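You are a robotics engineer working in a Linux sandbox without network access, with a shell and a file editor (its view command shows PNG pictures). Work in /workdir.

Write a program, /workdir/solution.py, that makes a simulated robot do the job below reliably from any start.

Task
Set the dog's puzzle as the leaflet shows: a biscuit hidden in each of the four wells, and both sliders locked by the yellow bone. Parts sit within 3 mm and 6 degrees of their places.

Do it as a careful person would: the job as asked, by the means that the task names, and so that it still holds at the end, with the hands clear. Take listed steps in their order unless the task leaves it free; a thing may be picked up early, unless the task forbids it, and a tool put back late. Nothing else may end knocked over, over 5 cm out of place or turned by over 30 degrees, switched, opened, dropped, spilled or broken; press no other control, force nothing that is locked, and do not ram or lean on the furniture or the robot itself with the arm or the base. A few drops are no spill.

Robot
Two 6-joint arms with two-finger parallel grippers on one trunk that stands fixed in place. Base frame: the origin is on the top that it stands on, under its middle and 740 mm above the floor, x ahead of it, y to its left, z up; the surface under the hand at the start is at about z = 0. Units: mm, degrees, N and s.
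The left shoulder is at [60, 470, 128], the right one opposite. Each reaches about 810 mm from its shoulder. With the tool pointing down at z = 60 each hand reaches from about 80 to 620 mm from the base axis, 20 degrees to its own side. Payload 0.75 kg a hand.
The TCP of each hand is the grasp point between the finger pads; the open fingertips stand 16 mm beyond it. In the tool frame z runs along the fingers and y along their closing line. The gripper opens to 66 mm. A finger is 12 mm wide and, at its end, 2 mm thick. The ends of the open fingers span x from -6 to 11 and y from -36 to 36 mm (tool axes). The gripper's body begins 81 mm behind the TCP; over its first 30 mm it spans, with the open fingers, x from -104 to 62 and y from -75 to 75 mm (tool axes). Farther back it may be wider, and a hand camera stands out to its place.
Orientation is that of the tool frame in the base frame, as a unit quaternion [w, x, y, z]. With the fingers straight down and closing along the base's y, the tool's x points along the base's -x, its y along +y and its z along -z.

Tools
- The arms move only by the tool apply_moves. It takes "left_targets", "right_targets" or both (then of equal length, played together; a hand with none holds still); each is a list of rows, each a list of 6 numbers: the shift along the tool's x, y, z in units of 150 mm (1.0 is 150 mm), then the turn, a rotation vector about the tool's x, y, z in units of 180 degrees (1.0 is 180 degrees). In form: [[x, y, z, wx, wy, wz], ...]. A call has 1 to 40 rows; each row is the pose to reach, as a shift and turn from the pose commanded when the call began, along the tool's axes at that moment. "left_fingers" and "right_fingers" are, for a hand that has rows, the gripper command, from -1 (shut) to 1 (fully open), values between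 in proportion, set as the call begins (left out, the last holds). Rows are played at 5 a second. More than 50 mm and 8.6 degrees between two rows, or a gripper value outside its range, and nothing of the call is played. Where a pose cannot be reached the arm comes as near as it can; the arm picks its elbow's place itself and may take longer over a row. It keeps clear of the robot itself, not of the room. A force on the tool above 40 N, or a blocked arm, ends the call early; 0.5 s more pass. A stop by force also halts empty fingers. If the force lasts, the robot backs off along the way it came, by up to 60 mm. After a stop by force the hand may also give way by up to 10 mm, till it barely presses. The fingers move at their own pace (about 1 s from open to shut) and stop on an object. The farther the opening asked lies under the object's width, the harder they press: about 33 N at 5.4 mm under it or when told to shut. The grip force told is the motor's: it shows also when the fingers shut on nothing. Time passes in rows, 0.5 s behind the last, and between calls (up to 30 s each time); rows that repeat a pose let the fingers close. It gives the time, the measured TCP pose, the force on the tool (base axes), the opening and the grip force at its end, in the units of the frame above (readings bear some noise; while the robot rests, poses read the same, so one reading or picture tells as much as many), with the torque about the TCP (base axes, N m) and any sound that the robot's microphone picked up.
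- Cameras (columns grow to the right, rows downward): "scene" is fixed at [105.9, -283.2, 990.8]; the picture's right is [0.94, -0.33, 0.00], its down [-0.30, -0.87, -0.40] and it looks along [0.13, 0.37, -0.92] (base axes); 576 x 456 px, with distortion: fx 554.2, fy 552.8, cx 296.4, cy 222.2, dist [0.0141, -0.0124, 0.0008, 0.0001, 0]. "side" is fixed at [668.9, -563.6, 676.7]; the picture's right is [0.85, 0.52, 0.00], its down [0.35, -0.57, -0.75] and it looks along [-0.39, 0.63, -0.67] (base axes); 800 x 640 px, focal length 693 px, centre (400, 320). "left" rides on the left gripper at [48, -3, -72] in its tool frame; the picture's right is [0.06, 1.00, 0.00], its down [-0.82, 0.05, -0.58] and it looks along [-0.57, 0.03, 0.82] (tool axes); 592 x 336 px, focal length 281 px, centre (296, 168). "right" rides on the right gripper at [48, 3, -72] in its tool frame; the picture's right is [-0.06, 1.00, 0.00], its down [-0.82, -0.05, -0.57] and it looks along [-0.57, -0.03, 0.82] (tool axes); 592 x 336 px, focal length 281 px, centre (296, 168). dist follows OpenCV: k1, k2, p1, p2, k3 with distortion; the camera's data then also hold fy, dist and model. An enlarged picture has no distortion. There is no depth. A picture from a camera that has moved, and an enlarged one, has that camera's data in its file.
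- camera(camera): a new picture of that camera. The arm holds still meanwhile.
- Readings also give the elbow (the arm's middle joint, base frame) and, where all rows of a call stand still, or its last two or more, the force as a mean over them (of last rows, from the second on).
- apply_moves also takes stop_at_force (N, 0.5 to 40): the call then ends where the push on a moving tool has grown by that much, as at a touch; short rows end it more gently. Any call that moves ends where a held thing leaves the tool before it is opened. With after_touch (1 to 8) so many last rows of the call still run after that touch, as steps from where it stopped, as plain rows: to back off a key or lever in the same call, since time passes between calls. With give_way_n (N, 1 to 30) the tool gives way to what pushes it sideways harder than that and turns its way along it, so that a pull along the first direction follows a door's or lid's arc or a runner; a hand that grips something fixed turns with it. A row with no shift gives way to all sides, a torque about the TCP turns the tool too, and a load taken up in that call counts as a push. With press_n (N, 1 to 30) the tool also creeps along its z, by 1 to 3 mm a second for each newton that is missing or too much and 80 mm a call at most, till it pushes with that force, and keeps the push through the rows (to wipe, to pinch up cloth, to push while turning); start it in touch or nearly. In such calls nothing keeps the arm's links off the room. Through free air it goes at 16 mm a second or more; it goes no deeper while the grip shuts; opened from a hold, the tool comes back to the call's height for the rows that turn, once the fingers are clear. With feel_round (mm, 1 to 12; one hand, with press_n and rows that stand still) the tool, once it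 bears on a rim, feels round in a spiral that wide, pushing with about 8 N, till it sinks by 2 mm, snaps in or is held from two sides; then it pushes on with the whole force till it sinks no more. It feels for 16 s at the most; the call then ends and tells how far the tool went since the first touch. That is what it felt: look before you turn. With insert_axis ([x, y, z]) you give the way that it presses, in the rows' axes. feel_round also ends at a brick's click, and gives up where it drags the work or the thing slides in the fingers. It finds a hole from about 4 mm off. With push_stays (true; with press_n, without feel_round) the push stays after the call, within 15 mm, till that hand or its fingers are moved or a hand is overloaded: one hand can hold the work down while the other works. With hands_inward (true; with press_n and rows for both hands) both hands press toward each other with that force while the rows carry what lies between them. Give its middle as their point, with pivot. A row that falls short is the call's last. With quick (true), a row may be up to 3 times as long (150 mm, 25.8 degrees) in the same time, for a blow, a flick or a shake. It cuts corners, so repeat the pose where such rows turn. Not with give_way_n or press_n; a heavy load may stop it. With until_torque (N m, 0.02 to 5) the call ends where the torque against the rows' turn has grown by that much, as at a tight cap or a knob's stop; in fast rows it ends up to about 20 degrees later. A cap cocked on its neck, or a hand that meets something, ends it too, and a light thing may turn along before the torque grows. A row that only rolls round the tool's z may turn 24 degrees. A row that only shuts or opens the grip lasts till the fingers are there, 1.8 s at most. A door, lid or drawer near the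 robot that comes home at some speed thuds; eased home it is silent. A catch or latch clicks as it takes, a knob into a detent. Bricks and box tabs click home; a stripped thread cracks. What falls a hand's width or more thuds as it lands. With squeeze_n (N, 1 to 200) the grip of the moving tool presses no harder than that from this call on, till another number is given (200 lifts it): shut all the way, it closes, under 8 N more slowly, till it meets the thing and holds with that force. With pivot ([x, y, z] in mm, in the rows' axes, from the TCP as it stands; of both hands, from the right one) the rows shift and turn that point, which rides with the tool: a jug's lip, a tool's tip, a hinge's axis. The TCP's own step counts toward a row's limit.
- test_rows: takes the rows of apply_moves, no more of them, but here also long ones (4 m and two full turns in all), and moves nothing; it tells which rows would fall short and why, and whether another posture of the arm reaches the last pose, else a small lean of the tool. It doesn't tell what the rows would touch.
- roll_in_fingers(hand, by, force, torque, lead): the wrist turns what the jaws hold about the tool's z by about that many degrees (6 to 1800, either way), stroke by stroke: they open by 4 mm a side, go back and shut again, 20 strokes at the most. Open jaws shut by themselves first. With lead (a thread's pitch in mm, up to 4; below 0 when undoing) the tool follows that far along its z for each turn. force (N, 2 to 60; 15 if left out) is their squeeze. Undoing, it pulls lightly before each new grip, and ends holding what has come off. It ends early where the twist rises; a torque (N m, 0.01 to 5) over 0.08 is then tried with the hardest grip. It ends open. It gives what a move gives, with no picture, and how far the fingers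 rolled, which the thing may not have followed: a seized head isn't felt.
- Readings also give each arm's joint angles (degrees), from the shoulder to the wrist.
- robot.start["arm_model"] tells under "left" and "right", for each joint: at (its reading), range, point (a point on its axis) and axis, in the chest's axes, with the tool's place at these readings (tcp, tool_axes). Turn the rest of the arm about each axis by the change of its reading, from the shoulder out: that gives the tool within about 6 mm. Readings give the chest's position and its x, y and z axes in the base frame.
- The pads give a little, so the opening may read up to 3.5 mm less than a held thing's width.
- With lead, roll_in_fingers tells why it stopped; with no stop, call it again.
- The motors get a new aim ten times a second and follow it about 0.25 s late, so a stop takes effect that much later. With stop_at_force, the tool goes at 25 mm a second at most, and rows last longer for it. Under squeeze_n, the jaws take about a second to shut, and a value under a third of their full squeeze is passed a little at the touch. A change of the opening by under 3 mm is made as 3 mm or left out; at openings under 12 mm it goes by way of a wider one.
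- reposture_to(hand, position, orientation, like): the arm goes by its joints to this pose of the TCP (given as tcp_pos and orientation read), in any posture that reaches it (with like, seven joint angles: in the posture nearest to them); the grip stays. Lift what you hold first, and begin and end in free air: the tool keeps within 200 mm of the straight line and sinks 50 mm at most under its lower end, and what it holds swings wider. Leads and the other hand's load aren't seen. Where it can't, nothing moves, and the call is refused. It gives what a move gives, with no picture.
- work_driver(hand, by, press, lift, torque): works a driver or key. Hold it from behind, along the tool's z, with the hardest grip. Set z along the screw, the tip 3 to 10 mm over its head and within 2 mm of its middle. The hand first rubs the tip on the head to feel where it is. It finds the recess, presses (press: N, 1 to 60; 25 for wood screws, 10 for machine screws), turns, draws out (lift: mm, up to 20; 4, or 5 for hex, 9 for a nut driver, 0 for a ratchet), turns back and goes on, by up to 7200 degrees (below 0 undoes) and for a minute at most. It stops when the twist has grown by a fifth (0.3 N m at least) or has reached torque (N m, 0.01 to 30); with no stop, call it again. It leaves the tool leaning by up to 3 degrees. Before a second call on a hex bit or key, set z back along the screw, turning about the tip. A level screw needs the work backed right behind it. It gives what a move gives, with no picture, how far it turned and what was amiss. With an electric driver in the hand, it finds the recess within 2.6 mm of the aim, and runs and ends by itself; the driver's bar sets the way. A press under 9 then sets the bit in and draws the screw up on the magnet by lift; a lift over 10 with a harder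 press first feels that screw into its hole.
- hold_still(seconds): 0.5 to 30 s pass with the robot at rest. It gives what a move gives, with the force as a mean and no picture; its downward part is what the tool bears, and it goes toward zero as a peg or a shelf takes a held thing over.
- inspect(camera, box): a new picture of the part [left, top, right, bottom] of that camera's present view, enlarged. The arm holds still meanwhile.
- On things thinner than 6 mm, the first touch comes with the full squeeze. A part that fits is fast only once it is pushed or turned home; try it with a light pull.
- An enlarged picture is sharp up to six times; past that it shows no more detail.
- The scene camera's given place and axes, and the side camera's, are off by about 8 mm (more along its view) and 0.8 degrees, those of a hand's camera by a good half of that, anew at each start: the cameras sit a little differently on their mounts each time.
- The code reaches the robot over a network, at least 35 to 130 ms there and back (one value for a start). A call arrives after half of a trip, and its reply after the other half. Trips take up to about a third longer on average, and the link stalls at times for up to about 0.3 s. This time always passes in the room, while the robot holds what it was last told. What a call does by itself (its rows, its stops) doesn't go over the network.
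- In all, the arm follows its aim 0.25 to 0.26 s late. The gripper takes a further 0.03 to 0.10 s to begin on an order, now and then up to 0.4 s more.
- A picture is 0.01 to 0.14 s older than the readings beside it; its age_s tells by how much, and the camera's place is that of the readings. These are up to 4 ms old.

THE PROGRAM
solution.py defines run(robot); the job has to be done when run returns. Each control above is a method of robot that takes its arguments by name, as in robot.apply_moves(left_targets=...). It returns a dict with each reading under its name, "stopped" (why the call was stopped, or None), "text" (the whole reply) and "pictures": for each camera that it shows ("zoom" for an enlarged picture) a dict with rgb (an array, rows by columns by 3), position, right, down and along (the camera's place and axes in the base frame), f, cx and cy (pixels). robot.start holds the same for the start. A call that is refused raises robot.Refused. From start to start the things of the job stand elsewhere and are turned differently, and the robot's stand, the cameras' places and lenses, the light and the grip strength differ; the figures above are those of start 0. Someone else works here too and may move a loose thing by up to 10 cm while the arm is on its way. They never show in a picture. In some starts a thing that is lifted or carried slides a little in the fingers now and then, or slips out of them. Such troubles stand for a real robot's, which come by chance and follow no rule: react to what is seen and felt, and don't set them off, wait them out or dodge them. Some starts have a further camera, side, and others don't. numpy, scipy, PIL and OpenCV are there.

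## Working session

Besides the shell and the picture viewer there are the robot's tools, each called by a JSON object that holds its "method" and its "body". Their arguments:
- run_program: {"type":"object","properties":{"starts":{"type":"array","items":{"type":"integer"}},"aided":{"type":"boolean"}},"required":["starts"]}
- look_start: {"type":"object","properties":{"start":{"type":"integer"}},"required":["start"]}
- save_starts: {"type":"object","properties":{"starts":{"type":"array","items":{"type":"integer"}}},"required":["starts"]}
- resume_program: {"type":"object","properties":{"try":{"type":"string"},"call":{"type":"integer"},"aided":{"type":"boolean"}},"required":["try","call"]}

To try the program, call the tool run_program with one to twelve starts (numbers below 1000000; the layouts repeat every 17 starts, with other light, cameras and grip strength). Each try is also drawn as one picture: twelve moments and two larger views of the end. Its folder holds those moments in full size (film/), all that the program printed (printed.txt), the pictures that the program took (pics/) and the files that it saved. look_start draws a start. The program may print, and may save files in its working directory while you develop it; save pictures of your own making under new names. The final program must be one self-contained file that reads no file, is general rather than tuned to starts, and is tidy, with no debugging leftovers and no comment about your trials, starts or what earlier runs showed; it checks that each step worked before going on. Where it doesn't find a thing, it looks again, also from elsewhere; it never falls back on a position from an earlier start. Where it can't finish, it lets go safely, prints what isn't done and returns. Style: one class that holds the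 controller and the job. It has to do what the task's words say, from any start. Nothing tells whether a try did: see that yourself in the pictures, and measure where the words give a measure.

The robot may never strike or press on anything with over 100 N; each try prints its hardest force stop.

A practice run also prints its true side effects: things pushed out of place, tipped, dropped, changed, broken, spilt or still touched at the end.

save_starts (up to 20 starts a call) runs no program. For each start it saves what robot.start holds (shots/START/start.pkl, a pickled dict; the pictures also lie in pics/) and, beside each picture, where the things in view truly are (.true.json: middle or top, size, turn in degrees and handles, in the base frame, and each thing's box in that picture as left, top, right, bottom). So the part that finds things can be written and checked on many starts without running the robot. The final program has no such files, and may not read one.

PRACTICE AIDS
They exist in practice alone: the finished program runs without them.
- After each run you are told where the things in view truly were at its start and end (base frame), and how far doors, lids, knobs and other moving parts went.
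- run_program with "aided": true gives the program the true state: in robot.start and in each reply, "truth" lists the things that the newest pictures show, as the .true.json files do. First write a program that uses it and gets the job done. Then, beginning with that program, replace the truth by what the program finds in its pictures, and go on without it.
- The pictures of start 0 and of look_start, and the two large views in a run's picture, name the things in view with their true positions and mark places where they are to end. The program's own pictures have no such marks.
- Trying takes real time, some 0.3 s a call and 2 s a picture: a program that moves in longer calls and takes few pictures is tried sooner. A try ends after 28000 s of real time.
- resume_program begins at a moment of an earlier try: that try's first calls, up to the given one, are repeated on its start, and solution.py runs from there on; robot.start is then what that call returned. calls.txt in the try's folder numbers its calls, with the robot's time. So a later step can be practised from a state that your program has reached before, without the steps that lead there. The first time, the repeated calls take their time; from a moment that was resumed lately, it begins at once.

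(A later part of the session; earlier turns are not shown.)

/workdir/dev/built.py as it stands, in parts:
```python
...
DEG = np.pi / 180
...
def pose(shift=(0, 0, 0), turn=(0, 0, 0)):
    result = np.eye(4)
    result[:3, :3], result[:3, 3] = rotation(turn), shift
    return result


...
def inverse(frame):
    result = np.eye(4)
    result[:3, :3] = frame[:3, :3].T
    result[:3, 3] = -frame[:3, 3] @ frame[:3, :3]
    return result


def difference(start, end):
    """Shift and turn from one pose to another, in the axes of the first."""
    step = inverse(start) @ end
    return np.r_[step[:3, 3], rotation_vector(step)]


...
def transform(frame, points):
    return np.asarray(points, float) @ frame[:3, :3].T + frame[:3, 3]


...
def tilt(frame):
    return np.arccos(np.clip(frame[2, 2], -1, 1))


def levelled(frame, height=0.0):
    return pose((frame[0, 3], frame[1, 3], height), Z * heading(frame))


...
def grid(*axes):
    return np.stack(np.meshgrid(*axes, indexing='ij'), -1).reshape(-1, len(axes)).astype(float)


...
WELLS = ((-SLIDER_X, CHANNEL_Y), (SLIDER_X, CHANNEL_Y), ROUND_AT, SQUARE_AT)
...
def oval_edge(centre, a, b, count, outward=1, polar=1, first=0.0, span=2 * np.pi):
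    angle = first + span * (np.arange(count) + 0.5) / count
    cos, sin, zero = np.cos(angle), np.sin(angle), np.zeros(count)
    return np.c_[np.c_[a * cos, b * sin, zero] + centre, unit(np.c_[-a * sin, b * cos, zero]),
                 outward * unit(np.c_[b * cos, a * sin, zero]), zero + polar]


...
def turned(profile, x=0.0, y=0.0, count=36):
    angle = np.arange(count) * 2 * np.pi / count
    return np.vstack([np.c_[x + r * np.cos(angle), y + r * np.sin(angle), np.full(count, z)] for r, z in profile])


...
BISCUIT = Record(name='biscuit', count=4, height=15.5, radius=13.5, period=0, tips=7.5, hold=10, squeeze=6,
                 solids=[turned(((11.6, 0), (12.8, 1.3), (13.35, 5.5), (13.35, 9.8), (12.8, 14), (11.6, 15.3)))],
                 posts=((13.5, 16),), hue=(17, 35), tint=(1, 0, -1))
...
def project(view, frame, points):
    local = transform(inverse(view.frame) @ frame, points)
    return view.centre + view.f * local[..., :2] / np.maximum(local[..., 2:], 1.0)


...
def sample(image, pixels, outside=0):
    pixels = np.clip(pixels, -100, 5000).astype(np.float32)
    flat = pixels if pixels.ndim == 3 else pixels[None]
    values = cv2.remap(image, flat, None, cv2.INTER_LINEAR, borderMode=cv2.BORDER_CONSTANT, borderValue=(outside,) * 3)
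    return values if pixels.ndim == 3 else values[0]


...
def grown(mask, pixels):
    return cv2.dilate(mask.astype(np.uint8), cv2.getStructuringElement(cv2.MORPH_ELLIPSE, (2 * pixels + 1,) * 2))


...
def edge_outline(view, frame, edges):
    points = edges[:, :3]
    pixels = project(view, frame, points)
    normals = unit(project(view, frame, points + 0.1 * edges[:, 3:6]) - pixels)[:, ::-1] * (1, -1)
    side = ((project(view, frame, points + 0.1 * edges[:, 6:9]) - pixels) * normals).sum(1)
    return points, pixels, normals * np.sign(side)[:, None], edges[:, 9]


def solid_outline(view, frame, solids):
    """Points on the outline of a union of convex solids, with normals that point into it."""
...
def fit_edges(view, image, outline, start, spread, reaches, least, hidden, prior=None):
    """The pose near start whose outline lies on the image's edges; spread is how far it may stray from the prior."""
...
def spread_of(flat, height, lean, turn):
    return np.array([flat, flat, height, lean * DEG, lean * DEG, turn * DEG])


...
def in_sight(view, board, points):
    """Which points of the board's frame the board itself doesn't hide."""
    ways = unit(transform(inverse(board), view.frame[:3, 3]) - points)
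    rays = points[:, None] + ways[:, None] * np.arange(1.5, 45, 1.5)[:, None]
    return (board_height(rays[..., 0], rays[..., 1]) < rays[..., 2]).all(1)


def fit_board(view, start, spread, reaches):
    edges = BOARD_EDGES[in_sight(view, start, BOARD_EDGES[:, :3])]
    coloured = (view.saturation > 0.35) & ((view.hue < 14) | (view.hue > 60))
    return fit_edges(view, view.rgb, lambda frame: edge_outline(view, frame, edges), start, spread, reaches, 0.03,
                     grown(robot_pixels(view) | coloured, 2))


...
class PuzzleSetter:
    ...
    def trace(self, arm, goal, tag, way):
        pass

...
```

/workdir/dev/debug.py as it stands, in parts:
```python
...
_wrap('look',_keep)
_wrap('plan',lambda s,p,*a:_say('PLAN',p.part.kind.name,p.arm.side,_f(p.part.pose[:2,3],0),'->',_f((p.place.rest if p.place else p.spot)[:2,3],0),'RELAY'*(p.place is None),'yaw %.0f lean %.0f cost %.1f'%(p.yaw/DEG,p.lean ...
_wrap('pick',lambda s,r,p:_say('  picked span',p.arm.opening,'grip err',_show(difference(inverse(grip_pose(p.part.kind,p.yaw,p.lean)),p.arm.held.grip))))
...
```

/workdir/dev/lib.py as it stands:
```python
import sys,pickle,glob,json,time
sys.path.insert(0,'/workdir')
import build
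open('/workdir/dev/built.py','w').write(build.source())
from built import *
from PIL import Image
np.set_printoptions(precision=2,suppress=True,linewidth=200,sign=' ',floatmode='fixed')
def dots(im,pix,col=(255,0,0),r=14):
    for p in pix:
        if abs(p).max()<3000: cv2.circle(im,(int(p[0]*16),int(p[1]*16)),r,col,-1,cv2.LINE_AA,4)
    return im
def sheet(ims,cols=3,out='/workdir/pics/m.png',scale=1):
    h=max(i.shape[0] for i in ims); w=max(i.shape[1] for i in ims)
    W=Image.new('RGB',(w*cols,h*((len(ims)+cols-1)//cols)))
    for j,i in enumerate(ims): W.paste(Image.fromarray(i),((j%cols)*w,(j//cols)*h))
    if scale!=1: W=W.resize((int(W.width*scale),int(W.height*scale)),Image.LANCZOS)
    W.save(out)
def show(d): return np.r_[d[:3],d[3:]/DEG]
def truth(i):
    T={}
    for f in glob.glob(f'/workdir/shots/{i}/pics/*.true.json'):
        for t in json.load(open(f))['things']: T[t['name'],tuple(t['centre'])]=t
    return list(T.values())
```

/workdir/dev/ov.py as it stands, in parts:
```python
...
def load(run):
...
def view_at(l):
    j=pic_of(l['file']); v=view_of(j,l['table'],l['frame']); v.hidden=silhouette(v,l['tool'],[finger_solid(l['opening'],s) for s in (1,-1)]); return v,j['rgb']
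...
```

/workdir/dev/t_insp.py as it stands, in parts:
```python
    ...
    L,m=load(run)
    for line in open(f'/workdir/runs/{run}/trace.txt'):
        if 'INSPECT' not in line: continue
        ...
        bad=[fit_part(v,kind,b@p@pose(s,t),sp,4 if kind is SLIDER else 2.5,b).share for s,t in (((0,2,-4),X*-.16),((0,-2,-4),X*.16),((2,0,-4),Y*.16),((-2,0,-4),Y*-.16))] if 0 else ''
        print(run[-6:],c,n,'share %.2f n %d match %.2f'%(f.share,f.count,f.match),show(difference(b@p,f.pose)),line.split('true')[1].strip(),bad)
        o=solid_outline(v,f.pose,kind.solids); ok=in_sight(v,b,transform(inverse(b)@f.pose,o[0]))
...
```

View /workdir/pics/m.png

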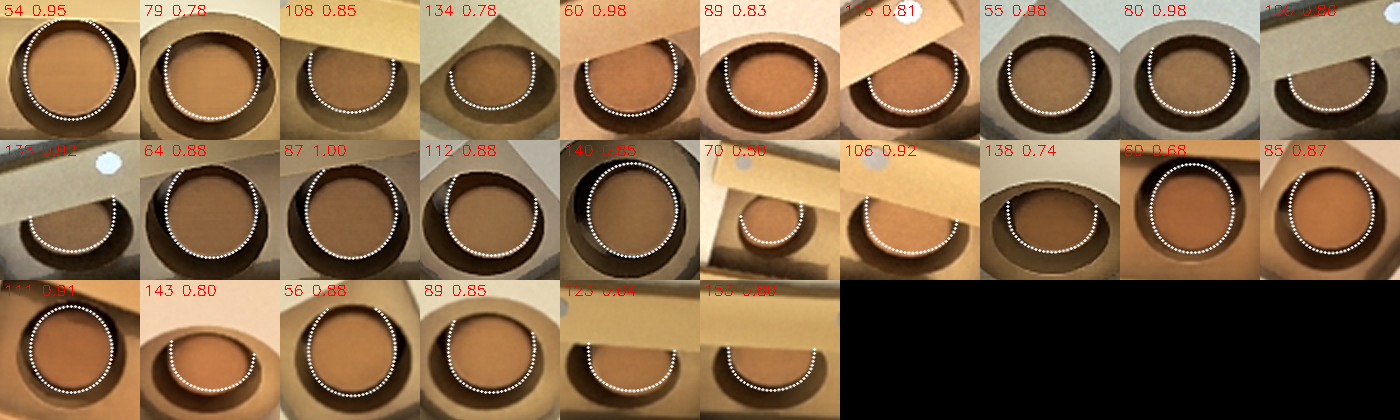

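```bash
cd /workdir && cat > dev/t_bis.py <<'E'
from ov import *
import built
TOP=oval_edge((0,0,15.0),12.2,12.2,40,-1)
def fit_top(v,b,well):
    def outline(frame):
        e=TOP[in_sight(v,b,transform(inverse(b)@frame,TOP[:,:3]))]
        return edge_outline(v,frame,e)
    return max((fit_edges(v,v.rgb,outline,b@well@pose(s),spread_of(2.5,.2,.2,.1),(3,2,2),0.05,grown(v.hidden,3)) for s in [0*X,*turned(((2.2,0),),count=6)]),key=lambda f:f.count)
ims=[];neg=[];pos=[]
for run in sys.argv[1:]:
    L,m=load(run)
    for line in open(f'/workdir/runs/{run}/trace.txt'):
        if 'INSPECT bis' not in line: continue
        c=int(line.split()[0]); l=L[c]; n,p=l['placed'][-1]
        v,im=view_at(l)
        b=fit_board(v,levelled(l['board']),spread_of(8,1,.3,4),(20,14,9,6,4,2,2)).pose
        full=[tuple(q[:2,3]) for _,q in l['placed']]
        for w in WELLS:
            f=fit_top(v,b,pose((*w,9))); d=difference(b@pose((*w,9)),f.pose)
            pts=turned(((7,15.3),(3,15.3)),count=8); ok=in_sight(v,b,transform(inverse(b)@f.pose,pts)); px=project(v,f.pose,pts)[ok]
            if len(px): px=px[sample(grown(v.hidden,3),px,1)==0]
            ring=project(v,b,grid((-20,20),(0,10,75),(37,))); cream=np.median(sample(v.value,ring))
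            st=[np.median(sample(a,px)) for a in (v.hue,v.value/cream)] if len(px)>2 else [0,0]
            (pos if tuple(w) in full else neg).append([f.share,f.count,np.hypot(*d[:2]),*st,len(px)])
            if tuple(w)==full[-1]:
                prev=max(k for k in L if k<c and L[k]['held']); lp=L[prev]
                print(run[-6:],c,'share %.2f n %d'%(f.share,f.count),d[:2],line.split('true')[1].split(']')[0],'tool x in board',(inverse(b)@lp['tool'])[:2,0],'lean %.0f'%(180-tilt(lp['tool'])/DEG))
pos=np.array(pos);neg=np.array(neg)
print('full'); print(np.percentile(pos[pos[:,5]>2],[0,5,25,50,95],axis=0)); print('empty'); print(np.percentile(neg[neg[:,5]>2],[5,50,75,95,100],axis=0))
E
python3 dev/t_bis.py 011_start0 012_start1 012_start2 012_start3 012_start4 012_start5 012_start6
cat > dev/t_hold.py <<'E'
from ov import *
R=[]
for run in sys.argv[1:]:
    L,m=load(run); prev=None
    for c,l in L.items():
        if not l['held']: prev=None; continue
        if l['held'][0]!='biscuit': continue
        if prev is None: prev=l['held'][1]
        v,im=view_at(l); row=[]
        for sh in ((0,0,0),(2,0,0),(-2,0,0),(4,0,0),(-4,0,0),(0,0,3),(0,0,6)):
            def outline(fr):
                p,px,n,pol=solid_outline(v,fr,BISCUIT.solids); return p,px,n,pol*0
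            f=fit_edges(v,v.rgb,outline,l['tool']@pose(sh)@prev,spread_of(.15,.15,.2,.01),(2,2),0.04,grown(v.hidden,3)); row.append(f.share)
        R.append(row)
print(np.percentile(R,[0,5,25,50,75,95,100],axis=0),len(R))
E
python3 dev/t_hold.py 011_start0 012_start1 012_start2 012_start3 012_start4 012_start5 012_start6
```

```text
start0 54 share 1.00 n 40 [-0.12  0.08]  [0.1 0.6 0.0 tool x in board [ 0.01  1.00] lean 1
start0 79 share 1.00 n 40 [ 1.39  0.16]  [1.5 -0.5 0.0 tool x in board [-0.85 -0.49] lean 11
start0 108 share 0.94 n 30 [ 0.46 -0.59]  [0.4 -2.1 0.0 tool x in board [ 0.27 -0.95] lean 10
start0 134 share 1.00 n 40 [ 0.77  2.75]  [2.3 1.6 0.0 tool x in board [ 0.67 -0.66] lean 20
start1 60 share 0.91 n 30 [ 0.68 -0.12]  [0.9 -0.5 0.0 tool x in board [-0.26 -0.95] lean 10
start1 89 share 1.00 n 40 [-0.12  3.61]  [0.0 2.9 0.0 tool x in board [-0.47 -0.82] lean 19
start1 115 share 0.89 n 32 [ 1.09  4.12]  [0.9 2.4 0.0 tool x in board [-0.47 -0.82] lean 19
start2 55 share 0.97 n 39 [-2.11 -0.12]  [-1.3 0.5 0.0 tool x in board [ 0.70  0.69] lean 10
start2 80 share 1.00 n 40 [-1.62 -1.85]  [-0.5 -1.4 0.0 tool x in board [ 0.49  0.85] lean 10
start2 106 share 0.93 n 28 [-0.62 -2.00]  [-0.5 -1.1 0.0 tool x in board [ 0.25  0.91] lean 20
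start2 135 share 0.90 n 26 [-2.32 -1.35]  [-1.3 -0.5 0.0 tool x in board [ 0.23  0.91] lean 20
start3 64 share 1.00 n 40 [-1.04 -0.30]  [-1.2 -0.6 0.0 tool x in board [-0.25 -0.97] lean 0
start3 87 share 1.00 n 40 [-0.34  0.41]  [-0.6 -0.0 0.0 tool x in board [-0.25 -0.97] lean 0
start3 112 share 1.00 n 40 [ 0.02  3.04]  [-0.5 3.1 0.0 tool x in board [-0.70 -0.70] lean 9
start3 140 share 1.00 n 40 [-0.40  2.28]  [-0.1 1.5 0.0 tool x in board [-0.95  0.25] lean 10
start4 70 share 0.85 n 34 [ 1.52  2.75]  [2.5 2.0 0.0 tool x in board [ 0.21 -0.91] lean 21
start4 106 share 0.89 n 25 [-0.26  1.32]  [-0.5 0.0 0.0 tool x in board [ 0.24 -0.90] lean 21
start4 138 share 0.93 n 37 [ 0.87 -1.33]  [1.0 -1.0 0.0 tool x in board [ 0.46  0.81] lean 21
start5 60 share 1.00 n 40 [ 0.81 -2.38]  [0.3 -2.3 0.0 tool x in board [ 0.00  1.00] lean 4
start5 85 share 1.00 n 40 [-1.07  0.35]  [-0.9 0.3 0.0 tool x in board [-0.87 -0.49] lean 1
start5 111 share 0.97 n 39 [ 0.03  0.75]  [-0.3 1.6 0.0 tool x in board [-0.25  0.95] lean 10
start5 143 share 0.97 n 39 [-1.02  0.24]  [0.6 0.4 0.0 tool x in board [ 0.80 -0.48] lean 21
start6 56 share 1.00 n 40 [ 0.50  0.28]  [0.2 1.0 0.0 tool x in board [ 0.86 -0.50] lean 1
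start6 89 share 0.97 n 39 [ 1.03  0.05]  [1.3 1.3 0.0 tool x in board [ 0.26  0.95] lean 10
start6 123 share 0.90 n 27 [ 2.71 -3.09]  [3.0 -1.3 0.0 tool x in board [-0.01  0.94] lean 20
start6 153 share 1.00 n 24 [ 0.10  1.25]  [0.4 2.5 0.0 tool x in board [ 0.01  0.94] lean 20
full
[[  0.65  10.00   0.14  26.17   0.61   6.00]
 [  0.83  18.00   0.43  26.56   0.62   8.00]
 [  0.90  26.75   0.92  27.04   0.74  16.00]
 [  0.97  35.00   1.49  27.72   0.79  16.00]
 [  1.00  40.00   4.24  28.99   1.39  16.00]]
empty
[[  0.00   0.00   0.00  27.40   0.18   6.00]
 [  0.07   2.00   1.18  29.94   0.25  16.00]
 [  0.11   3.00   2.33  31.18   0.41  16.00]
 [  0.18   4.00   2.94  33.44   0.52  16.00]
 [  0.20   6.00   3.23  34.59   0.61  16.00]]
[[ 0.02  0.02  0.00  0.02  0.00  0.01  0.01]
 [ 0.73  0.06  0.01  0.03  0.00  0.17  0.07]
 [ 0.92  0.10  0.06  0.09  0.04  0.27  0.14]
 [ 0.96  0.15  0.13  0.12  0.08  0.46  0.20]
 [ 0.99  0.21  0.21  0.17  0.14  0.55  0.24]
 [ 1.00  0.29  0.33  0.26  0.30  0.67  0.32]
 [ 1.00  0.36  0.50  0.42  0.47  0.79  0.54]] 71
```

```bash
cd /workdir && ls && wc -l src/*.py dev/*.py && cat build.py && cat src/a_geometry.py src/b_shapes.py
```

```text
build.py
dev
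mont.py
pics
runs
shots
show_starts.py
solution.py
src
src_v1
start0
    97 src/a_geometry.py
   137 src/b_shapes.py
   305 src/c_vision.py
   170 src/d_arm.py
   316 src/e_control.py
   344 src/f_job.py
    13 dev/an1.py
    22 dev/an2.py
    31 dev/an3.py
    15 dev/an4.py
    34 dev/an5.py
    15 dev/an6.py
    13 dev/an7.py
  1369 dev/built.py
    19 dev/colors.py
    79 dev/debug.py
    52 dev/explib.py
    48 dev/fingfit.py
   137 dev/geomfit.py
    27 dev/kin.py
    23 dev/lib.py
    32 dev/ov.py
    73 dev/partfit.py
    19 dev/rect.py
    11 dev/summ.py
    29 dev/t_bis.py
    18 dev/t_board005.py
    15 dev/t_hold.py
    21 dev/t_hue.py
    25 dev/t_insp.py
    13 dev/t_kin.py
    11 dev/t_leaf0.py
     9 dev/t_mount.py
     9 dev/t_mount2.py
    10 dev/t_mount3.py
    22 dev/t_survey.py
  3583 total
import glob,sys
def source(extra=()):
    return ''.join(open(f).read() for f in sorted(glob.glob('/workdir/src/*.py')))+''.join('\n\n'+open(f).read() for f in extra)
if __name__=='__main__':
    s=source(sys.argv[1:]); compile(s,'solution.py','exec'); open('/workdir/solution.py','w').write(s); print(len(s.splitlines()),'lines')
"""Sets the dog's puzzle: four biscuits, two sliders, the bone and both covers.

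Poses are 4 x 4 matrices, lengths are in mm and angles in radians.
"""
from dataclasses import make_dataclass
from types import SimpleNamespace as Record

import cv2
import numpy as np

DEG = np.pi / 180
X, Y, Z = np.eye(3)


# ---------------------------------------------------------------- poses

def rotation(vector):
    return cv2.Rodrigues(np.asarray(vector, float))[0]


def rotation_vector(matrix):
    skew = np.array([matrix[2, 1] - matrix[1, 2], matrix[0, 2] - matrix[2, 0], matrix[1, 0] - matrix[0, 1]]) / 2
    sine, cosine = np.linalg.norm(skew), (matrix[0, 0] + matrix[1, 1] + matrix[2, 2] - 1) / 2
    if sine < 1e-4:
        return skew if cosine > 0 else cv2.Rodrigues(np.array(matrix[:3, :3]))[0].ravel()
    return skew * np.arctan2(sine, cosine) / sine


def pose(shift=(0, 0, 0), turn=(0, 0, 0)):
    result = np.eye(4)
    result[:3, :3], result[:3, 3] = rotation(turn), shift
    return result


def pose_of_axes(position, axes):
    u, _, v = np.linalg.svd(np.array(axes, float).T)
    result = pose(position)
    result[:3, :3] = u @ v
    return result


def pose_of_quaternion(position, quaternion):
    vector = np.array(quaternion[1:], float)
    sine = max(np.linalg.norm(vector), 1e-9)
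    return pose(position, vector / sine * 2 * np.arctan2(sine, quaternion[0]))


def inverse(frame):
    result = np.eye(4)
    result[:3, :3] = frame[:3, :3].T
    result[:3, 3] = -frame[:3, 3] @ frame[:3, :3]
    return result


def difference(start, end):
    """Shift and turn from one pose to another, in the axes of the first."""
    step = inverse(start) @ end
    return np.r_[step[:3, 3], rotation_vector(step)]


def blend(start, end, share):
    step = difference(start, end) * share
    return start @ pose(step[:3], step[3:])


def transform(frame, points):
    return np.asarray(points, float) @ frame[:3, :3].T + frame[:3, 3]


def raised(frame, height):
    return pose(Z * height) @ frame


def heading(frame):
    return np.arctan2(frame[1, 0] - frame[0, 1], frame[0, 0] + frame[1, 1])


def tilt(frame):
    return np.arccos(np.clip(frame[2, 2], -1, 1))


def levelled(frame, height=0.0):
    return pose((frame[0, 3], frame[1, 3], height), Z * heading(frame))


def wrapped(angle, period=2 * np.pi):
    return (angle + period / 2) % period - period / 2


def unit(vectors):
    return vectors / np.maximum(np.linalg.norm(vectors, axis=-1, keepdims=True), 1e-9)


def grid(*axes):
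    return np.stack(np.meshgrid(*axes, indexing='ij'), -1).reshape(-1, len(axes)).astype(float)


# ---------------------------------------------------------------- shapes
# The board's x runs along its channel, its y from the channel toward the paw print.

RAIL_TOP, BOARD_TOP, FLOOR, WELL_FLOOR = 42.0, 37.0, 29.0, 9.0
CHANNEL_Y, CHANNEL_END, SLIDER_X = -40.0, 82.5, 55.5
ROUND_AT, SQUARE_AT = (-52.0, 46.0), (52.0, 46.0)
WELLS = ((-SLIDER_X, CHANNEL_Y), (SLIDER_X, CHANNEL_Y), ROUND_AT, SQUARE_AT)
WELL_RADIUS = 17.0
FINGERTIP = 16.0


def board_height(x, y):
    """Height of the bare board over points of its own frame; 0 beside it."""
    along, across = abs(x), abs(y - CHANNEL_Y)
    height = BOARD_TOP * (np.hypot(np.maximum(along - 88.5, 0), np.maximum(abs(y) - 75.5, 0)) < 16.5)
    height[(along < CHANNEL_END) & (across < 26)] = FLOOR
    height[np.hypot(x - ROUND_AT[0], y - ROUND_AT[1]) < 26] = FLOOR
    height[np.maximum(abs(x - SQUARE_AT[0]), abs(y - SQUARE_AT[1])) < 24] = FLOOR
    height[np.minimum(np.hypot(along - SLIDER_X, across),
                      np.hypot(along - SQUARE_AT[0], y - SQUARE_AT[1])) < WELL_RADIUS] = WELL_FLOOR
    height[(along > 29.2) & (along < 89.8) & (across > 20.3) & (across < 35.7)] = RAIL_TOP
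    return height


def line_edge(start, end, bright, spacing=3.0, polar=1):
    """Rows of point, tangent, way to the brighter side, and whether that side is sure."""
    start, end = np.array(start, float), np.array(end, float)
    count = max(2, int(np.linalg.norm(end - start) / spacing))
    share = 0.04 + 0.92 * (np.arange(count)[:, None] + 0.5) / count
    return np.c_[start + (end - start) * share, np.tile(np.r_[unit(end - start), bright, polar], (count, 1))]


def oval_edge(centre, a, b, count, outward=1, polar=1, first=0.0, span=2 * np.pi):
    angle = first + span * (np.arange(count) + 0.5) / count
    cos, sin, zero = np.cos(angle), np.sin(angle), np.zeros(count)
    return np.c_[np.c_[a * cos, b * sin, zero] + centre, unit(np.c_[-a * sin, b * cos, zero]),
                 outward * unit(np.c_[b * cos, a * sin, zero]), zero + polar]


def board_edges():
    top, paw, rail = BOARD_TOP, BOARD_TOP + 0.4, RAIL_TOP - 0.2
    sx, sy = SQUARE_AT
    edges = [oval_edge((*ROUND_AT, top), 25.9, 25.9, 60), oval_edge((0, 40.2, paw), 7.5, 6.6, 18)]
    edges += [oval_edge((*well, FLOOR), WELL_RADIUS, WELL_RADIUS, 36) for well in WELLS]
    for s in (1, -1):
        edges += [line_edge((-88.5, 92 * s, top), (88.5, 92 * s, top), -s * Y, 4),
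                  line_edge((105 * s, -75.5, top), (105 * s, 75.5, top), -s * X, 4),
                  line_edge((-29, CHANNEL_Y + 26 * s, top), (29, CHANNEL_Y + 26 * s, top), s * Y, 2),
                  line_edge((CHANNEL_END * s, -60, top), (CHANNEL_END * s, -20, top), s * X),
                  line_edge((sx - 24, sy + 24 * s, top), (sx + 24, sy + 24 * s, top), s * Y, 2.5),
                  line_edge((sx + 24 * s, sy - 24, top), (sx + 24 * s, sy + 24, top), s * X, 2.5),
                  oval_edge((11.05 * s, 47.7, paw), 3, 3.85, 10), oval_edge((3.95 * s, 55.25, paw), 3, 3.85, 10)]
        for t in (1, -1):
            inner, outer = CHANNEL_Y + 20.2 * t, CHANNEL_Y + 35.8 * t
            edges += [oval_edge((88.5 * s, 75.5 * t, top), 16.5, 16.5, 5, -1, 1, np.arctan2(t, s) - np.pi / 4, np.pi / 2),
                      line_edge((29.2 * s, inner, rail), (89.8 * s, inner, rail), t * Y, 4, 0),
                      line_edge((29.2 * s, outer, rail), (89.8 * s, outer, rail), t * Y, 4, 0),
                      line_edge((29.2 * s, inner, rail), (29.2 * s, outer, rail), -s * X, 4, 0),
                      line_edge((89.8 * s, inner, rail), (89.8 * s, outer, rail), s * X, 4, 0)]
            edges += [oval_edge((x * s, CHANNEL_Y + 31 * t, RAIL_TOP + 0.3), 2.85, 2.85, 8, 1, 0) for x in (38, 81)]
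    return np.vstack(edges)


def finger_edges(opening):
    """The outline of both fingers as the hand's camera sees it, in the tool frame."""
    edges = []
    for s in (1, -1):
        near, far = np.array([7.7, s * opening / 2, FINGERTIP]), np.array([-2.25, s * opening / 2, FINGERTIP])
        back = near + 1.6 * s * Y
        edges += [line_edge(near, far, -s * Y, 1), line_edge(near, back, X + Z, 1),
                  line_edge(back, back + 22 * np.array([0.192, 0.463 * s, -1]), X + s * Y, 1),
                  line_edge(far, far + 50 * np.array([-0.36, 0.1 * s, -1]), -s * Y, 2)]
    return np.vstack(edges)


def finger_solid(opening, side):
    """Corners of a hull round one finger, in the tool frame."""
    corners = [(7.7 + 0.192 * h, y, FINGERTIP - h) for h in (0, 66) for y in (0.1 * h, 1.6 + 0.463 * h)]
    corners += [(-2.3 - 0.36 * h, y, FINGERTIP - h) for h in (0, 66) for y in (0.1 * h, 1.6 + 0.463 * h)]
    return (np.array(corners) + Y * opening / 2) * (1, side, 1)


def block(half_x, half_y, low, high, bevel):
    corners = grid((1, -1), (1, -1), (1, -1))[:, None]
    ways = np.array([X, Y, Z, unit(X + Y), unit(X + Z), unit(Y + Z)])
    half = np.array([half_x, half_y, (high - low) / 2])
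    return (corners * (half - bevel + bevel * ways)).reshape(-1, 3) + Z * (low + high) / 2


def turned(profile, x=0.0, y=0.0, count=36):
    angle = np.arange(count) * 2 * np.pi / count
    return np.vstack([np.c_[x + r * np.cos(angle), y + r * np.sin(angle), np.full(count, z)] for r, z in profile])


def knob(foot):
    head = ((8.7, 14.6), (10, 15.1), (10.5, 16.4), (10.5, 20.2), (10, 21.4), (8.7, 21.9))
    return [turned(((9, foot), (9, foot + 16)), count=24), turned([(r, foot + z) for r, z in head], count=24)]


def bone_solids():
    posts = [turned(((6.2, 14), (6.2, 32), (4.1, 34)), x, y, 16) for x, y in grid((19, -19), (5.25, -5.25))]
    return [block(28, 25, 0, 14, 1.3), block(16, 6, 14, 34, 2.2)] + posts


# solids: convex pieces; posts: (radius, height) of cylinders round it; period: the turn that looks the same (0: any);
# tips, hold: heights of the fingertips and of the pads' touch in the grip;
# hue: its range of hues; tint: the mix of colours that shows it best.
BISCUIT = Record(name='biscuit', count=4, height=15.5, radius=13.5, period=0, tips=7.5, hold=10, squeeze=6,
                 solids=[turned(((11.6, 0), (12.8, 1.3), (13.35, 5.5), (13.35, 9.8), (12.8, 14), (11.6, 15.3)))],
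                 posts=((13.5, 16),), hue=(17, 35), tint=(1, 0, -1))
SLIDER = Record(name='slider', count=2, height=35, radius=36, period=np.pi, tips=20, hold=30, squeeze=200,
                solids=[block(26, 25, 0, 6.9, 1), block(26, 17.9, 6.9, 12.9, 1)] + knob(13),
                posts=((35, 13), (11, 35)), hue=(195, 240), tint=(-1, 0, 1))
BONE = Record(name='bone', count=1, height=34, radius=37.5, period=np.pi, tips=20, hold=26, squeeze=200,
              solids=bone_solids(), posts=((36, 14), (26, 34)), hue=(37, 62), tint=(0, 1, -1))
ROUND_COVER = Record(name='round cover', count=1, height=52, radius=25, period=0, tips=37, hold=47, squeeze=200,
                     solids=[turned(((25, 0), (25, 11.7), (16.2, 29.8)), count=48)] + knob(29.8),
                     posts=((25, 20), (20, 30), (11, 52)), hue=(-14, 11), tint=(1, -1, 0))
SQUARE_COVER = Record(name='square cover', count=1, height=40, radius=32.5, period=np.pi / 2, tips=25, hold=35, squeeze=200,
                      solids=[block(23, 23, 0, 17.9, 1.2)] + knob(17.9),
                      posts=((31, 18), (11, 40)), hue=(90, 155), tint=(-1, 1, 0))
KINDS = (BISCUIT, SLIDER, BONE, ROUND_COVER, SQUARE_COVER)
BOARD_EDGES = board_edges()
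Part = make_dataclass('Part', ['kind', 'pose'], eq=False)

# The leaflet's frame lies in the middle of its lower edge, with y pointing to its back.
LEAFLET_HALF, LEAFLET_DEPTH, LEAFLET_TOP = 210.0, 193.0, np.array([0.0, 148.0, 263.0])
LEAFLET_SOLID = np.array([X * s * LEAFLET_HALF + corner for s in (1, -1)
                          for corner in (0 * Y, LEAFLET_TOP, Y * LEAFLET_DEPTH)])
BOARD_SOLID = np.vstack([turned(((16.5, 0), (16.5, BOARD_TOP)), x, y, 16) for x, y in grid((88.5, -88.5), (75.5, -75.5))])


def thickness(kind, yaw):
    """What the fingers span when they take a part at this yaw of the hand; None where they get no hold."""
    if kind is not BONE:
        return 26.5 if kind is BISCUIT else 21.0
    return 12.0 if abs(np.sin(yaw)) < 0.01 else 50.4 if abs(np.cos(yaw)) < 0.01 else None
```

```bash
cd /workdir && cat src/c_vision.py
```

```text
# ---------------------------------------------------------------- pictures

def table_colour(picture):
    rgb = picture['rgb'].astype(np.float32)
    _, saturation, value = cv2.split(cv2.cvtColor(rgb / 255, cv2.COLOR_RGB2HSV))
    grey = (saturation < 0.3) & (value > 0.3) & (value < 0.75)
    return np.median(rgb[grey], 0) if grey.sum() > 500 else np.full(3, 135.0, np.float32)


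def camera_pose(picture):
    return pose_of_axes(picture['position'], [picture['right'], picture['down'], picture['along']])


def view_of(picture, table, frame):
    """A picture with the table's colour scaled to (1, 1, 1), taken by a camera at frame."""
    rgb = cv2.GaussianBlur(picture['rgb'].astype(np.float32), (0, 0), 0.7) / table
    hue, saturation, value = cv2.split(cv2.cvtColor(rgb, cv2.COLOR_RGB2HSV))
    return Record(rgb=rgb, hue=np.where(hue > 300, hue - 360, hue), saturation=saturation, value=value, frame=frame,
                  f=picture['f'], centre=np.array([picture['cx'], picture['cy']]) - 0.5,
                  hidden=np.zeros(value.shape, np.uint8))


def project(view, frame, points):
    local = transform(inverse(view.frame) @ frame, points)
    return view.centre + view.f * local[..., :2] / np.maximum(local[..., 2:], 1.0)


def on_plane(view, pixel, height):
    ray = view.frame[:3, :3] @ np.r_[(pixel - view.centre) / view.f, 1]
    return view.frame[:3, 3] + ray * (height - view.frame[2, 3]) / min(ray[2], -0.05)


def sample(image, pixels, outside=0):
    pixels = np.clip(pixels, -100, 5000).astype(np.float32)
    flat = pixels if pixels.ndim == 3 else pixels[None]
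    values = cv2.remap(image, flat, None, cv2.INTER_LINEAR, borderMode=cv2.BORDER_CONSTANT, borderValue=(outside,) * 3)
    return values if pixels.ndim == 3 else values[0]


def silhouette(view, frame, solids, corner=(0, 0), shape=None):
    mask = np.zeros(shape or view.value.shape, np.uint8)
    for solid in solids:
        pixels = np.clip(project(view, frame, solid) - corner, -5000, 5000)
        cv2.fillConvexPoly(mask, cv2.convexHull((pixels * 8).astype(np.int32)), 1, cv2.LINE_8, 3)
    return mask


def grown(mask, pixels):
    return cv2.dilate(mask.astype(np.uint8), cv2.getStructuringElement(cv2.MORPH_ELLIPSE, (2 * pixels + 1,) * 2))


def robot_pixels(view):
    """Broad dark and grey patches, and what is known to be hidden."""
    dark = ((view.value < 0.5) & (view.saturation < 0.35)).astype(np.uint8)
    return view.hidden | cv2.morphologyEx(dark, cv2.MORPH_OPEN, np.ones((5, 5), np.uint8))


def colour_mask(view, kind):
    return (view.hue > kind.hue[0]) & (view.hue < kind.hue[1]) & (view.saturation > 0.3) & (view.value > 0.2)


# ---------------------------------------------------------------- fitting shapes to edges

def edge_offsets(image, pixels, normals, reach, polar, least):
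    """How far along each normal the nearest strong edge lies, and whether there is one."""
    steps = np.arange(-reach - 1, reach + 1.01, 0.5)
    line = pixels[:, None] + normals[:, None] * steps[:, None]
    aside = (normals[:, ::-1] * (1.2, -1.2))[:, None]
    profile = sum(sample(image, line + side * aside, np.nan) for side in (-1, 0, 1)) / 3
    slope = np.nan_to_num(profile[:, 2:] - profile[:, :-2]).reshape(len(pixels), len(steps) - 2, -1)
    strength = np.linalg.norm(slope, axis=2) * (slope.sum(2) * np.reshape(polar, (-1, 1)) >= 0)
    before, middle, after = strength[:, :-2], strength[:, 1:-1], strength[:, 2:]
    score = middle * (middle >= before) * (middle >= after) * np.exp(-0.8 * (steps[2:-2] / reach) ** 2)
    rows, best = np.arange(len(pixels)), score.argmax(1)
    a, b, c = before[rows, best], middle[rows, best], after[rows, best]
    fine = np.clip(0.5 * (a - c) / np.minimum(a - 2 * b + c, -1e-6), -1, 1)
    return steps[2:-2][best] + 0.5 * fine, (score.max(1) > 0) & (b > least)


def edge_outline(view, frame, edges):
    points = edges[:, :3]
    pixels = project(view, frame, points)
    normals = unit(project(view, frame, points + 0.1 * edges[:, 3:6]) - pixels)[:, ::-1] * (1, -1)
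    side = ((project(view, frame, points + 0.1 * edges[:, 6:9]) - pixels) * normals).sum(1)
    return points, pixels, normals * np.sign(side)[:, None], edges[:, 9]


def solid_outline(view, frame, solids):
    """Points on the outline of a union of convex solids, with normals that point into it."""
    hulls = []
    for solid in solids:
        pixels = project(view, frame, solid)
        ring = cv2.convexHull(pixels.astype(np.float32), returnPoints=False)[:, 0]
        sides = np.roll(pixels[ring], -1, 0) - pixels[ring]
        hulls.append((solid[ring], pixels[ring], np.linalg.norm(sides, axis=1), unit(sides)[:, ::-1] * (-1, 1)))
    spacing = max(2.0, max(hull[2].sum() for hull in hulls) / 160)
    points, normals = [], []
    for corners, _, lengths, inward in hulls:
        run = np.r_[0, np.cumsum(lengths)]
        at = np.arange(spacing / 2, run[-1], spacing)
        side = np.searchsorted(run, at, 'right') - 1
        share = ((at - run[side]) / lengths[side])[:, None]
        ring = corners[side] * (1 - share) + np.roll(corners, -1, 0)[side] * share
        pixels, free = project(view, frame, ring), np.ones(len(ring), bool)
        for other, outline, _, other_inward in hulls:
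            if other is not corners:
                free &= ((pixels[:, None] - outline) * other_inward).sum(2).min(1) < -0.3
        points.append(ring[free])
        normals.append(inward[side][free])
    points = np.vstack(points)
    return points, project(view, frame, points), np.vstack(normals), np.ones(len(points))


def fit_edges(view, image, outline, start, spread, reaches, least, hidden, prior=None):
    """The pose near start whose outline lies on the image's edges; spread is how far it may stray from the prior."""
    frame, prior, firmness = start, start if prior is None else prior, np.diag(1 / np.square(spread))
    fit = Record(pose=start, share=0.0, count=0, doubt=np.diag(np.square(spread)))
    for reach in reaches:
        points, pixels, normals, polar = outline(frame)
        seen = sample(hidden, pixels, 1) == 0 if len(points) else np.zeros(0, bool)
        if seen.sum() < 8:
            return fit
        points, pixels, normals, polar = points[seen], pixels[seen], normals[seen], polar[seen]
        offsets, found = edge_offsets(image, pixels, normals, reach, polar, least)
        goals = pixels + normals * offsets[:, None]
        for _ in range(3):
            relative = inverse(view.frame) @ frame
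            local = transform(relative, points)
            flat = local[:, :2] / local[:, 2:]
            misses = ((goals - view.centre - view.f * flat) * normals).sum(1)
            pull = (np.c_[normals, -(normals * flat).sum(1)] * view.f / local[:, 2:]) @ relative[:3, :3]
            jacobian = np.c_[pull, np.cross(points, pull)]
            weighted = jacobian.T * found / (1 + (misses / max(0.6, reach / 4)) ** 2)
            doubt = np.linalg.inv(weighted @ jacobian + firmness)
            step = doubt @ (weighted @ misses + firmness @ difference(frame, prior))
            frame = frame @ pose(step[:3], step[3:])
        agree = found & (abs(misses) < 1.2)
        fit = Record(pose=frame, share=agree.mean(), count=agree.sum(), doubt=doubt)
    return fit


def spread_of(flat, height, lean, turn):
    return np.array([flat, flat, height, lean * DEG, lean * DEG, turn * DEG])


def fit_mount(view, opening):
    """The camera's true pose in the tool frame, from the outline of the fingers; view.frame is the given one."""
    edges = finger_edges(opening)
    fits = [fit_edges(view, view.rgb, lambda frame: edge_outline(view, frame, edges), pose(view.frame[:3, :3] @ shift),
                      spread_of(8, 8, 0.6, 0.6), (24, 16, 12, 9, 7, 5, 3, 2, 2), 0.06, view.hidden, pose())
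            for shift in grid((0,), (-6, 0, 6), (-8, 0, 8))]
    return max(fits, key=lambda fit: fit.count)


# ---------------------------------------------------------------- the board

def in_sight(view, board, points):
    """Which points of the board's frame the board itself doesn't hide."""
    ways = unit(transform(inverse(board), view.frame[:3, 3]) - points)
    rays = points[:, None] + ways[:, None] * np.arange(1.5, 45, 1.5)[:, None]
    return (board_height(rays[..., 0], rays[..., 1]) < rays[..., 2]).all(1)


def fit_board(view, start, spread, reaches):
    edges = BOARD_EDGES[in_sight(view, start, BOARD_EDGES[:, :3])]
    coloured = (view.saturation > 0.35) & ((view.hue < 14) | (view.hue > 60))
    return fit_edges(view, view.rgb, lambda frame: edge_outline(view, frame, edges), start, spread, reaches, 0.03,
                     grown(robot_pixels(view) | coloured, 2))


def board_guesses(view, middle, span, count=3):
    """The likeliest poses of the board within span of middle, from its pattern of cream and wood seen from above."""
    cell, half = 3.0, 50
    steps = np.arange(-half - int(span / cell), half + int(span / cell) + 1) * cell
    ground = np.c_[grid(steps, steps) + middle[:2], np.full(len(steps) ** 2, BOARD_TOP)]
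    pixels = project(view, pose(), ground).reshape(len(steps), len(steps), 2)
    warmth = 1 - view.rgb[..., 2] / np.maximum(view.rgb[..., 0], 0.05)
    wood = (view.saturation > 0.3) & (view.hue > 18) & (view.hue < 42) & (view.value > 0.2)
    plain = (view.saturation < 0.3) & (view.value > 0.6)
    cream = plain * np.clip((warmth - 0.04) / 0.06, 0, 1) * np.clip((view.value - 0.85) / 0.3, 0, 1)
    layers = np.dstack([cream, wood, plain - cream]) * (robot_pixels(view) == 0)[..., None]
    plan = sample(layers.astype(np.float32), pixels)
    local = np.c_[grid(*[np.arange(-half, half + 1) * cell] * 2), np.zeros((2 * half + 1) ** 2)]
    found = []
    for yaw in np.arange(0, 360, 6) * DEG:
        x, y, _ = (local @ rotation(Z * yaw)).T
        height, rim = board_height(x, y), (abs(x) < 123) & (abs(y) < 110)
        pattern = np.select([height[:, None] == BOARD_TOP, height[:, None] > 0, rim[:, None]],
                            [(1, -1.5, -1), (-1.5, 2, -1.5), (-2, -0.2, 0.3)], 0.0)
        score = cv2.matchTemplate(plan, pattern.reshape(2 * half + 1, -1, 3).astype(np.float32), cv2.TM_CCORR)
        i, j = np.unravel_index(score.argmax(), score.shape)
        found.append((score[i, j], pose((middle[0] + steps[i + half], middle[1] + steps[j + half], 0), Z * yaw)))
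    guesses = []
    for score, frame in sorted(found, key=lambda item: -item[0]):
        gaps = [difference(frame, other) for other in guesses]
        if score > 0 and all(np.hypot(gap[0], gap[1]) > 25 or abs(gap[5]) > 20 * DEG for gap in gaps):
            guesses.append(frame)
    return guesses[:count]


def find_board(view, middle, span, spread):
    scale = view.f / np.linalg.norm(view.frame[:3, 3] - np.r_[middle[:2], BOARD_TOP])
    reaches = [max(2.0, min(reach * scale, 22)) for reach in (12, 9, 7, 5, 3.5, 2.5, 1.5, 1)]
    fits = [fit_board(view, guess, spread, reaches) for guess in board_guesses(view, middle, span)]
    fits = [fit for fit in fits if fit.share > 0.5 and fit.count > 80]
    return max(fits, key=lambda fit: fit.count * fit.share, default=None)


# ---------------------------------------------------------------- the leaflet

def find_leaflet(view):
    """The leaflet's pose and how well it shows: print on its face, paper against the table along its lower edges."""
    free = grown(robot_pixels(view), 3) == 0
    paper = np.minimum(view.value, 1.5) + 2.5 * (1 - view.rgb[..., 2] / np.maximum(view.rgb[..., 0], 0.05))
    paper = cv2.blur(np.where(free & (view.saturation < 0.25), paper, -100).astype(np.float32), (3, 3))
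    paper[paper < 0] = np.nan
    ink = (abs(view.value - cv2.GaussianBlur(view.value, (0, 0), 2)) > 0.05) & free
    ink = np.where(free, np.clip(cv2.blur(ink.astype(np.float32), (21, 21)) * 25 - 1, -1, 1), 0).astype(np.float32)
    foot = X * np.linspace(-0.95, 0.95, 14)[:, None] * LEAFLET_HALF
    flank = LEAFLET_TOP * np.linspace(0.05, 0.7, 6)[:, None]
    rim = np.vstack([foot, flank + X * LEAFLET_HALF, flank - X * LEAFLET_HALF])
    inward = np.vstack([np.tile(unit(LEAFLET_TOP), (14, 1)), np.tile(-X, (6, 1)), np.tile(X, (6, 1))])
    face = grid((-0.75, -0.25, 0.25, 0.75), (0.15, 0.45, 0.75)) @ np.array([X * LEAFLET_HALF, LEAFLET_TOP])

    def best_of(places, yaws, gap):
        best = (-np.inf, 0.0, places[0])
        for yaw in yaws:
            facing = places[places @ rotation(Z * yaw)[:2, 1] > 0.5 * np.linalg.norm(places, axis=1)]
            if len(facing):
                spots, turn = np.c_[facing, np.zeros(len(facing))][:, None], rotation(-Z * yaw)
                inner, outer = (sample(paper, project(view, pose(), spots + (rim + s * gap * inward) @ turn), np.nan)
                                for s in (1, -1))
                scores = np.nansum(np.clip((inner - outer) / 0.2, -1, 1), axis=1) / len(rim)
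                scores += 0.4 * sample(ink, project(view, pose(), spots + face @ turn)).mean(1)
                best = max(best, (scores.max(), yaw, facing[scores.argmax()]), key=lambda item: item[0])
        return best

    _, yaw, place = best_of(grid(np.arange(-400, 750, 12), np.arange(-450, 450, 12)), np.arange(0, 360, 5) * DEG, 14)
    score, yaw, place = best_of(place + grid(*[np.arange(-24, 25, 3)] * 2), yaw + np.arange(-5, 6) * DEG, 7)
    return Record(pose=pose((*place, 0), Z * yaw), score=score)


# ---------------------------------------------------------------- the loose parts

def colour_contrast(view, kind):
    return np.maximum(view.rgb @ np.array(kind.tint, np.float32), 0) / (0.35 + 0.65 * view.rgb.mean(2))


def overlap(view, frame, kind, mask, hidden):
    """How well a part at frame accounts for the pixels of its colour, and what share of it is in sight."""
    pixels = project(view, frame, np.vstack(kind.solids))
    low, high = np.floor(pixels.min(0)).astype(int) - 4, np.ceil(pixels.max(0)).astype(int) + 5
    if (high - low).max() > 1500:
        return 0.0, 0.0
    window = np.dstack(np.meshgrid(np.arange(low[0], high[0]), np.arange(low[1], high[1])))
    shape = silhouette(view, frame, kind.solids, low, window.shape[:2]) > 0
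    free, coloured = sample(hidden, window, 1) == 0, sample(mask, window) > 0
    either = ((shape | coloured) & free).sum()
    return (shape & coloured & free).sum() / max(either, 1), (shape & free).sum() / max(shape.sum(), 1)


def fit_part(view, kind, start, spread, reach, board=None):
    """Fits a part within about reach of start; with the board's pose, by what stands out of the board."""
    def outline(frame):
        rows = solid_outline(view, frame, kind.solids)
        if board is None:
            return rows
        seen = in_sight(view, board, transform(inverse(board) @ frame, rows[0]))
        return [row[seen] for row in rows]

    hidden = robot_pixels(view)
    scale = view.f / np.linalg.norm(view.frame[:3, 3] - start[:3, 3])
    reaches = [max(2.0, min(reach * scale * share, 20)) for share in (1, 0.7, 0.5, 0.3, 0.1, 0)]
    fit = fit_edges(view, colour_contrast(view, kind), outline, start, spread, reaches, 0.03, grown(hidden, 3))
    fit.match, fit.seen = overlap(view, fit.pose, kind, colour_mask(view, kind).astype(np.uint8), grown(hidden, 2))
    return fit


def find_parts(view, kind, floor, sureness):
    """Fits of all parts of one kind that stand upright at height floor; sureness is the spread of that height."""
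    hidden = robot_pixels(view)
    mask = cv2.morphologyEx((colour_mask(view, kind) & (hidden == 0)).astype(np.uint8), cv2.MORPH_OPEN, np.ones((3, 3)))
    count, labels, stats, centres = cv2.connectedComponentsWithStats(mask)
    fits = []
    for label in range(1, count):
        place = on_plane(view, centres[label], floor + 0.4 * kind.height)
        scale = view.f / np.linalg.norm(view.frame[:3, 3] - place)
        size = stats[label, cv2.CC_STAT_AREA] / (np.pi * (kind.radius * scale) ** 2)
        if not 0.25 < size < 4 or stats[label, cv2.CC_STAT_AREA] < 25:
            continue
        blob, turns = (labels == label).astype(np.uint8), np.arange(0, kind.period or 0.1, 15 * DEG)
        starts = [pose((*place[:2], floor), Z * yaw) for yaw in turns]
        for step in (8, 4):
            starts = sorted(starts, key=lambda frame: -overlap(view, frame, kind, blob, hidden)[0])[:4]
            starts = [pose((*shift, 0)) @ frame for frame in starts for shift in grid(*[(-step, 0, step)] * 2)]
        starts = sorted(starts, key=lambda frame: -overlap(view, frame, kind, blob, hidden)[0])
        other = next((frame for frame in starts if abs(wrapped(heading(frame) - heading(starts[0]), np.pi)) > 0.6), None)
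        spread = spread_of(30, sureness, 0.3, 30 if kind.period else 0.1)
        fit = max((fit_part(view, kind, frame, spread, 6) for frame in (starts[0], other) if frame is not None),
                  key=lambda fit: fit.match + fit.share)
        if fit.match > 0.72 and fit.share > 0.65 and fit.seen > 0.45:
            fits.append(fit)
    return fits
```

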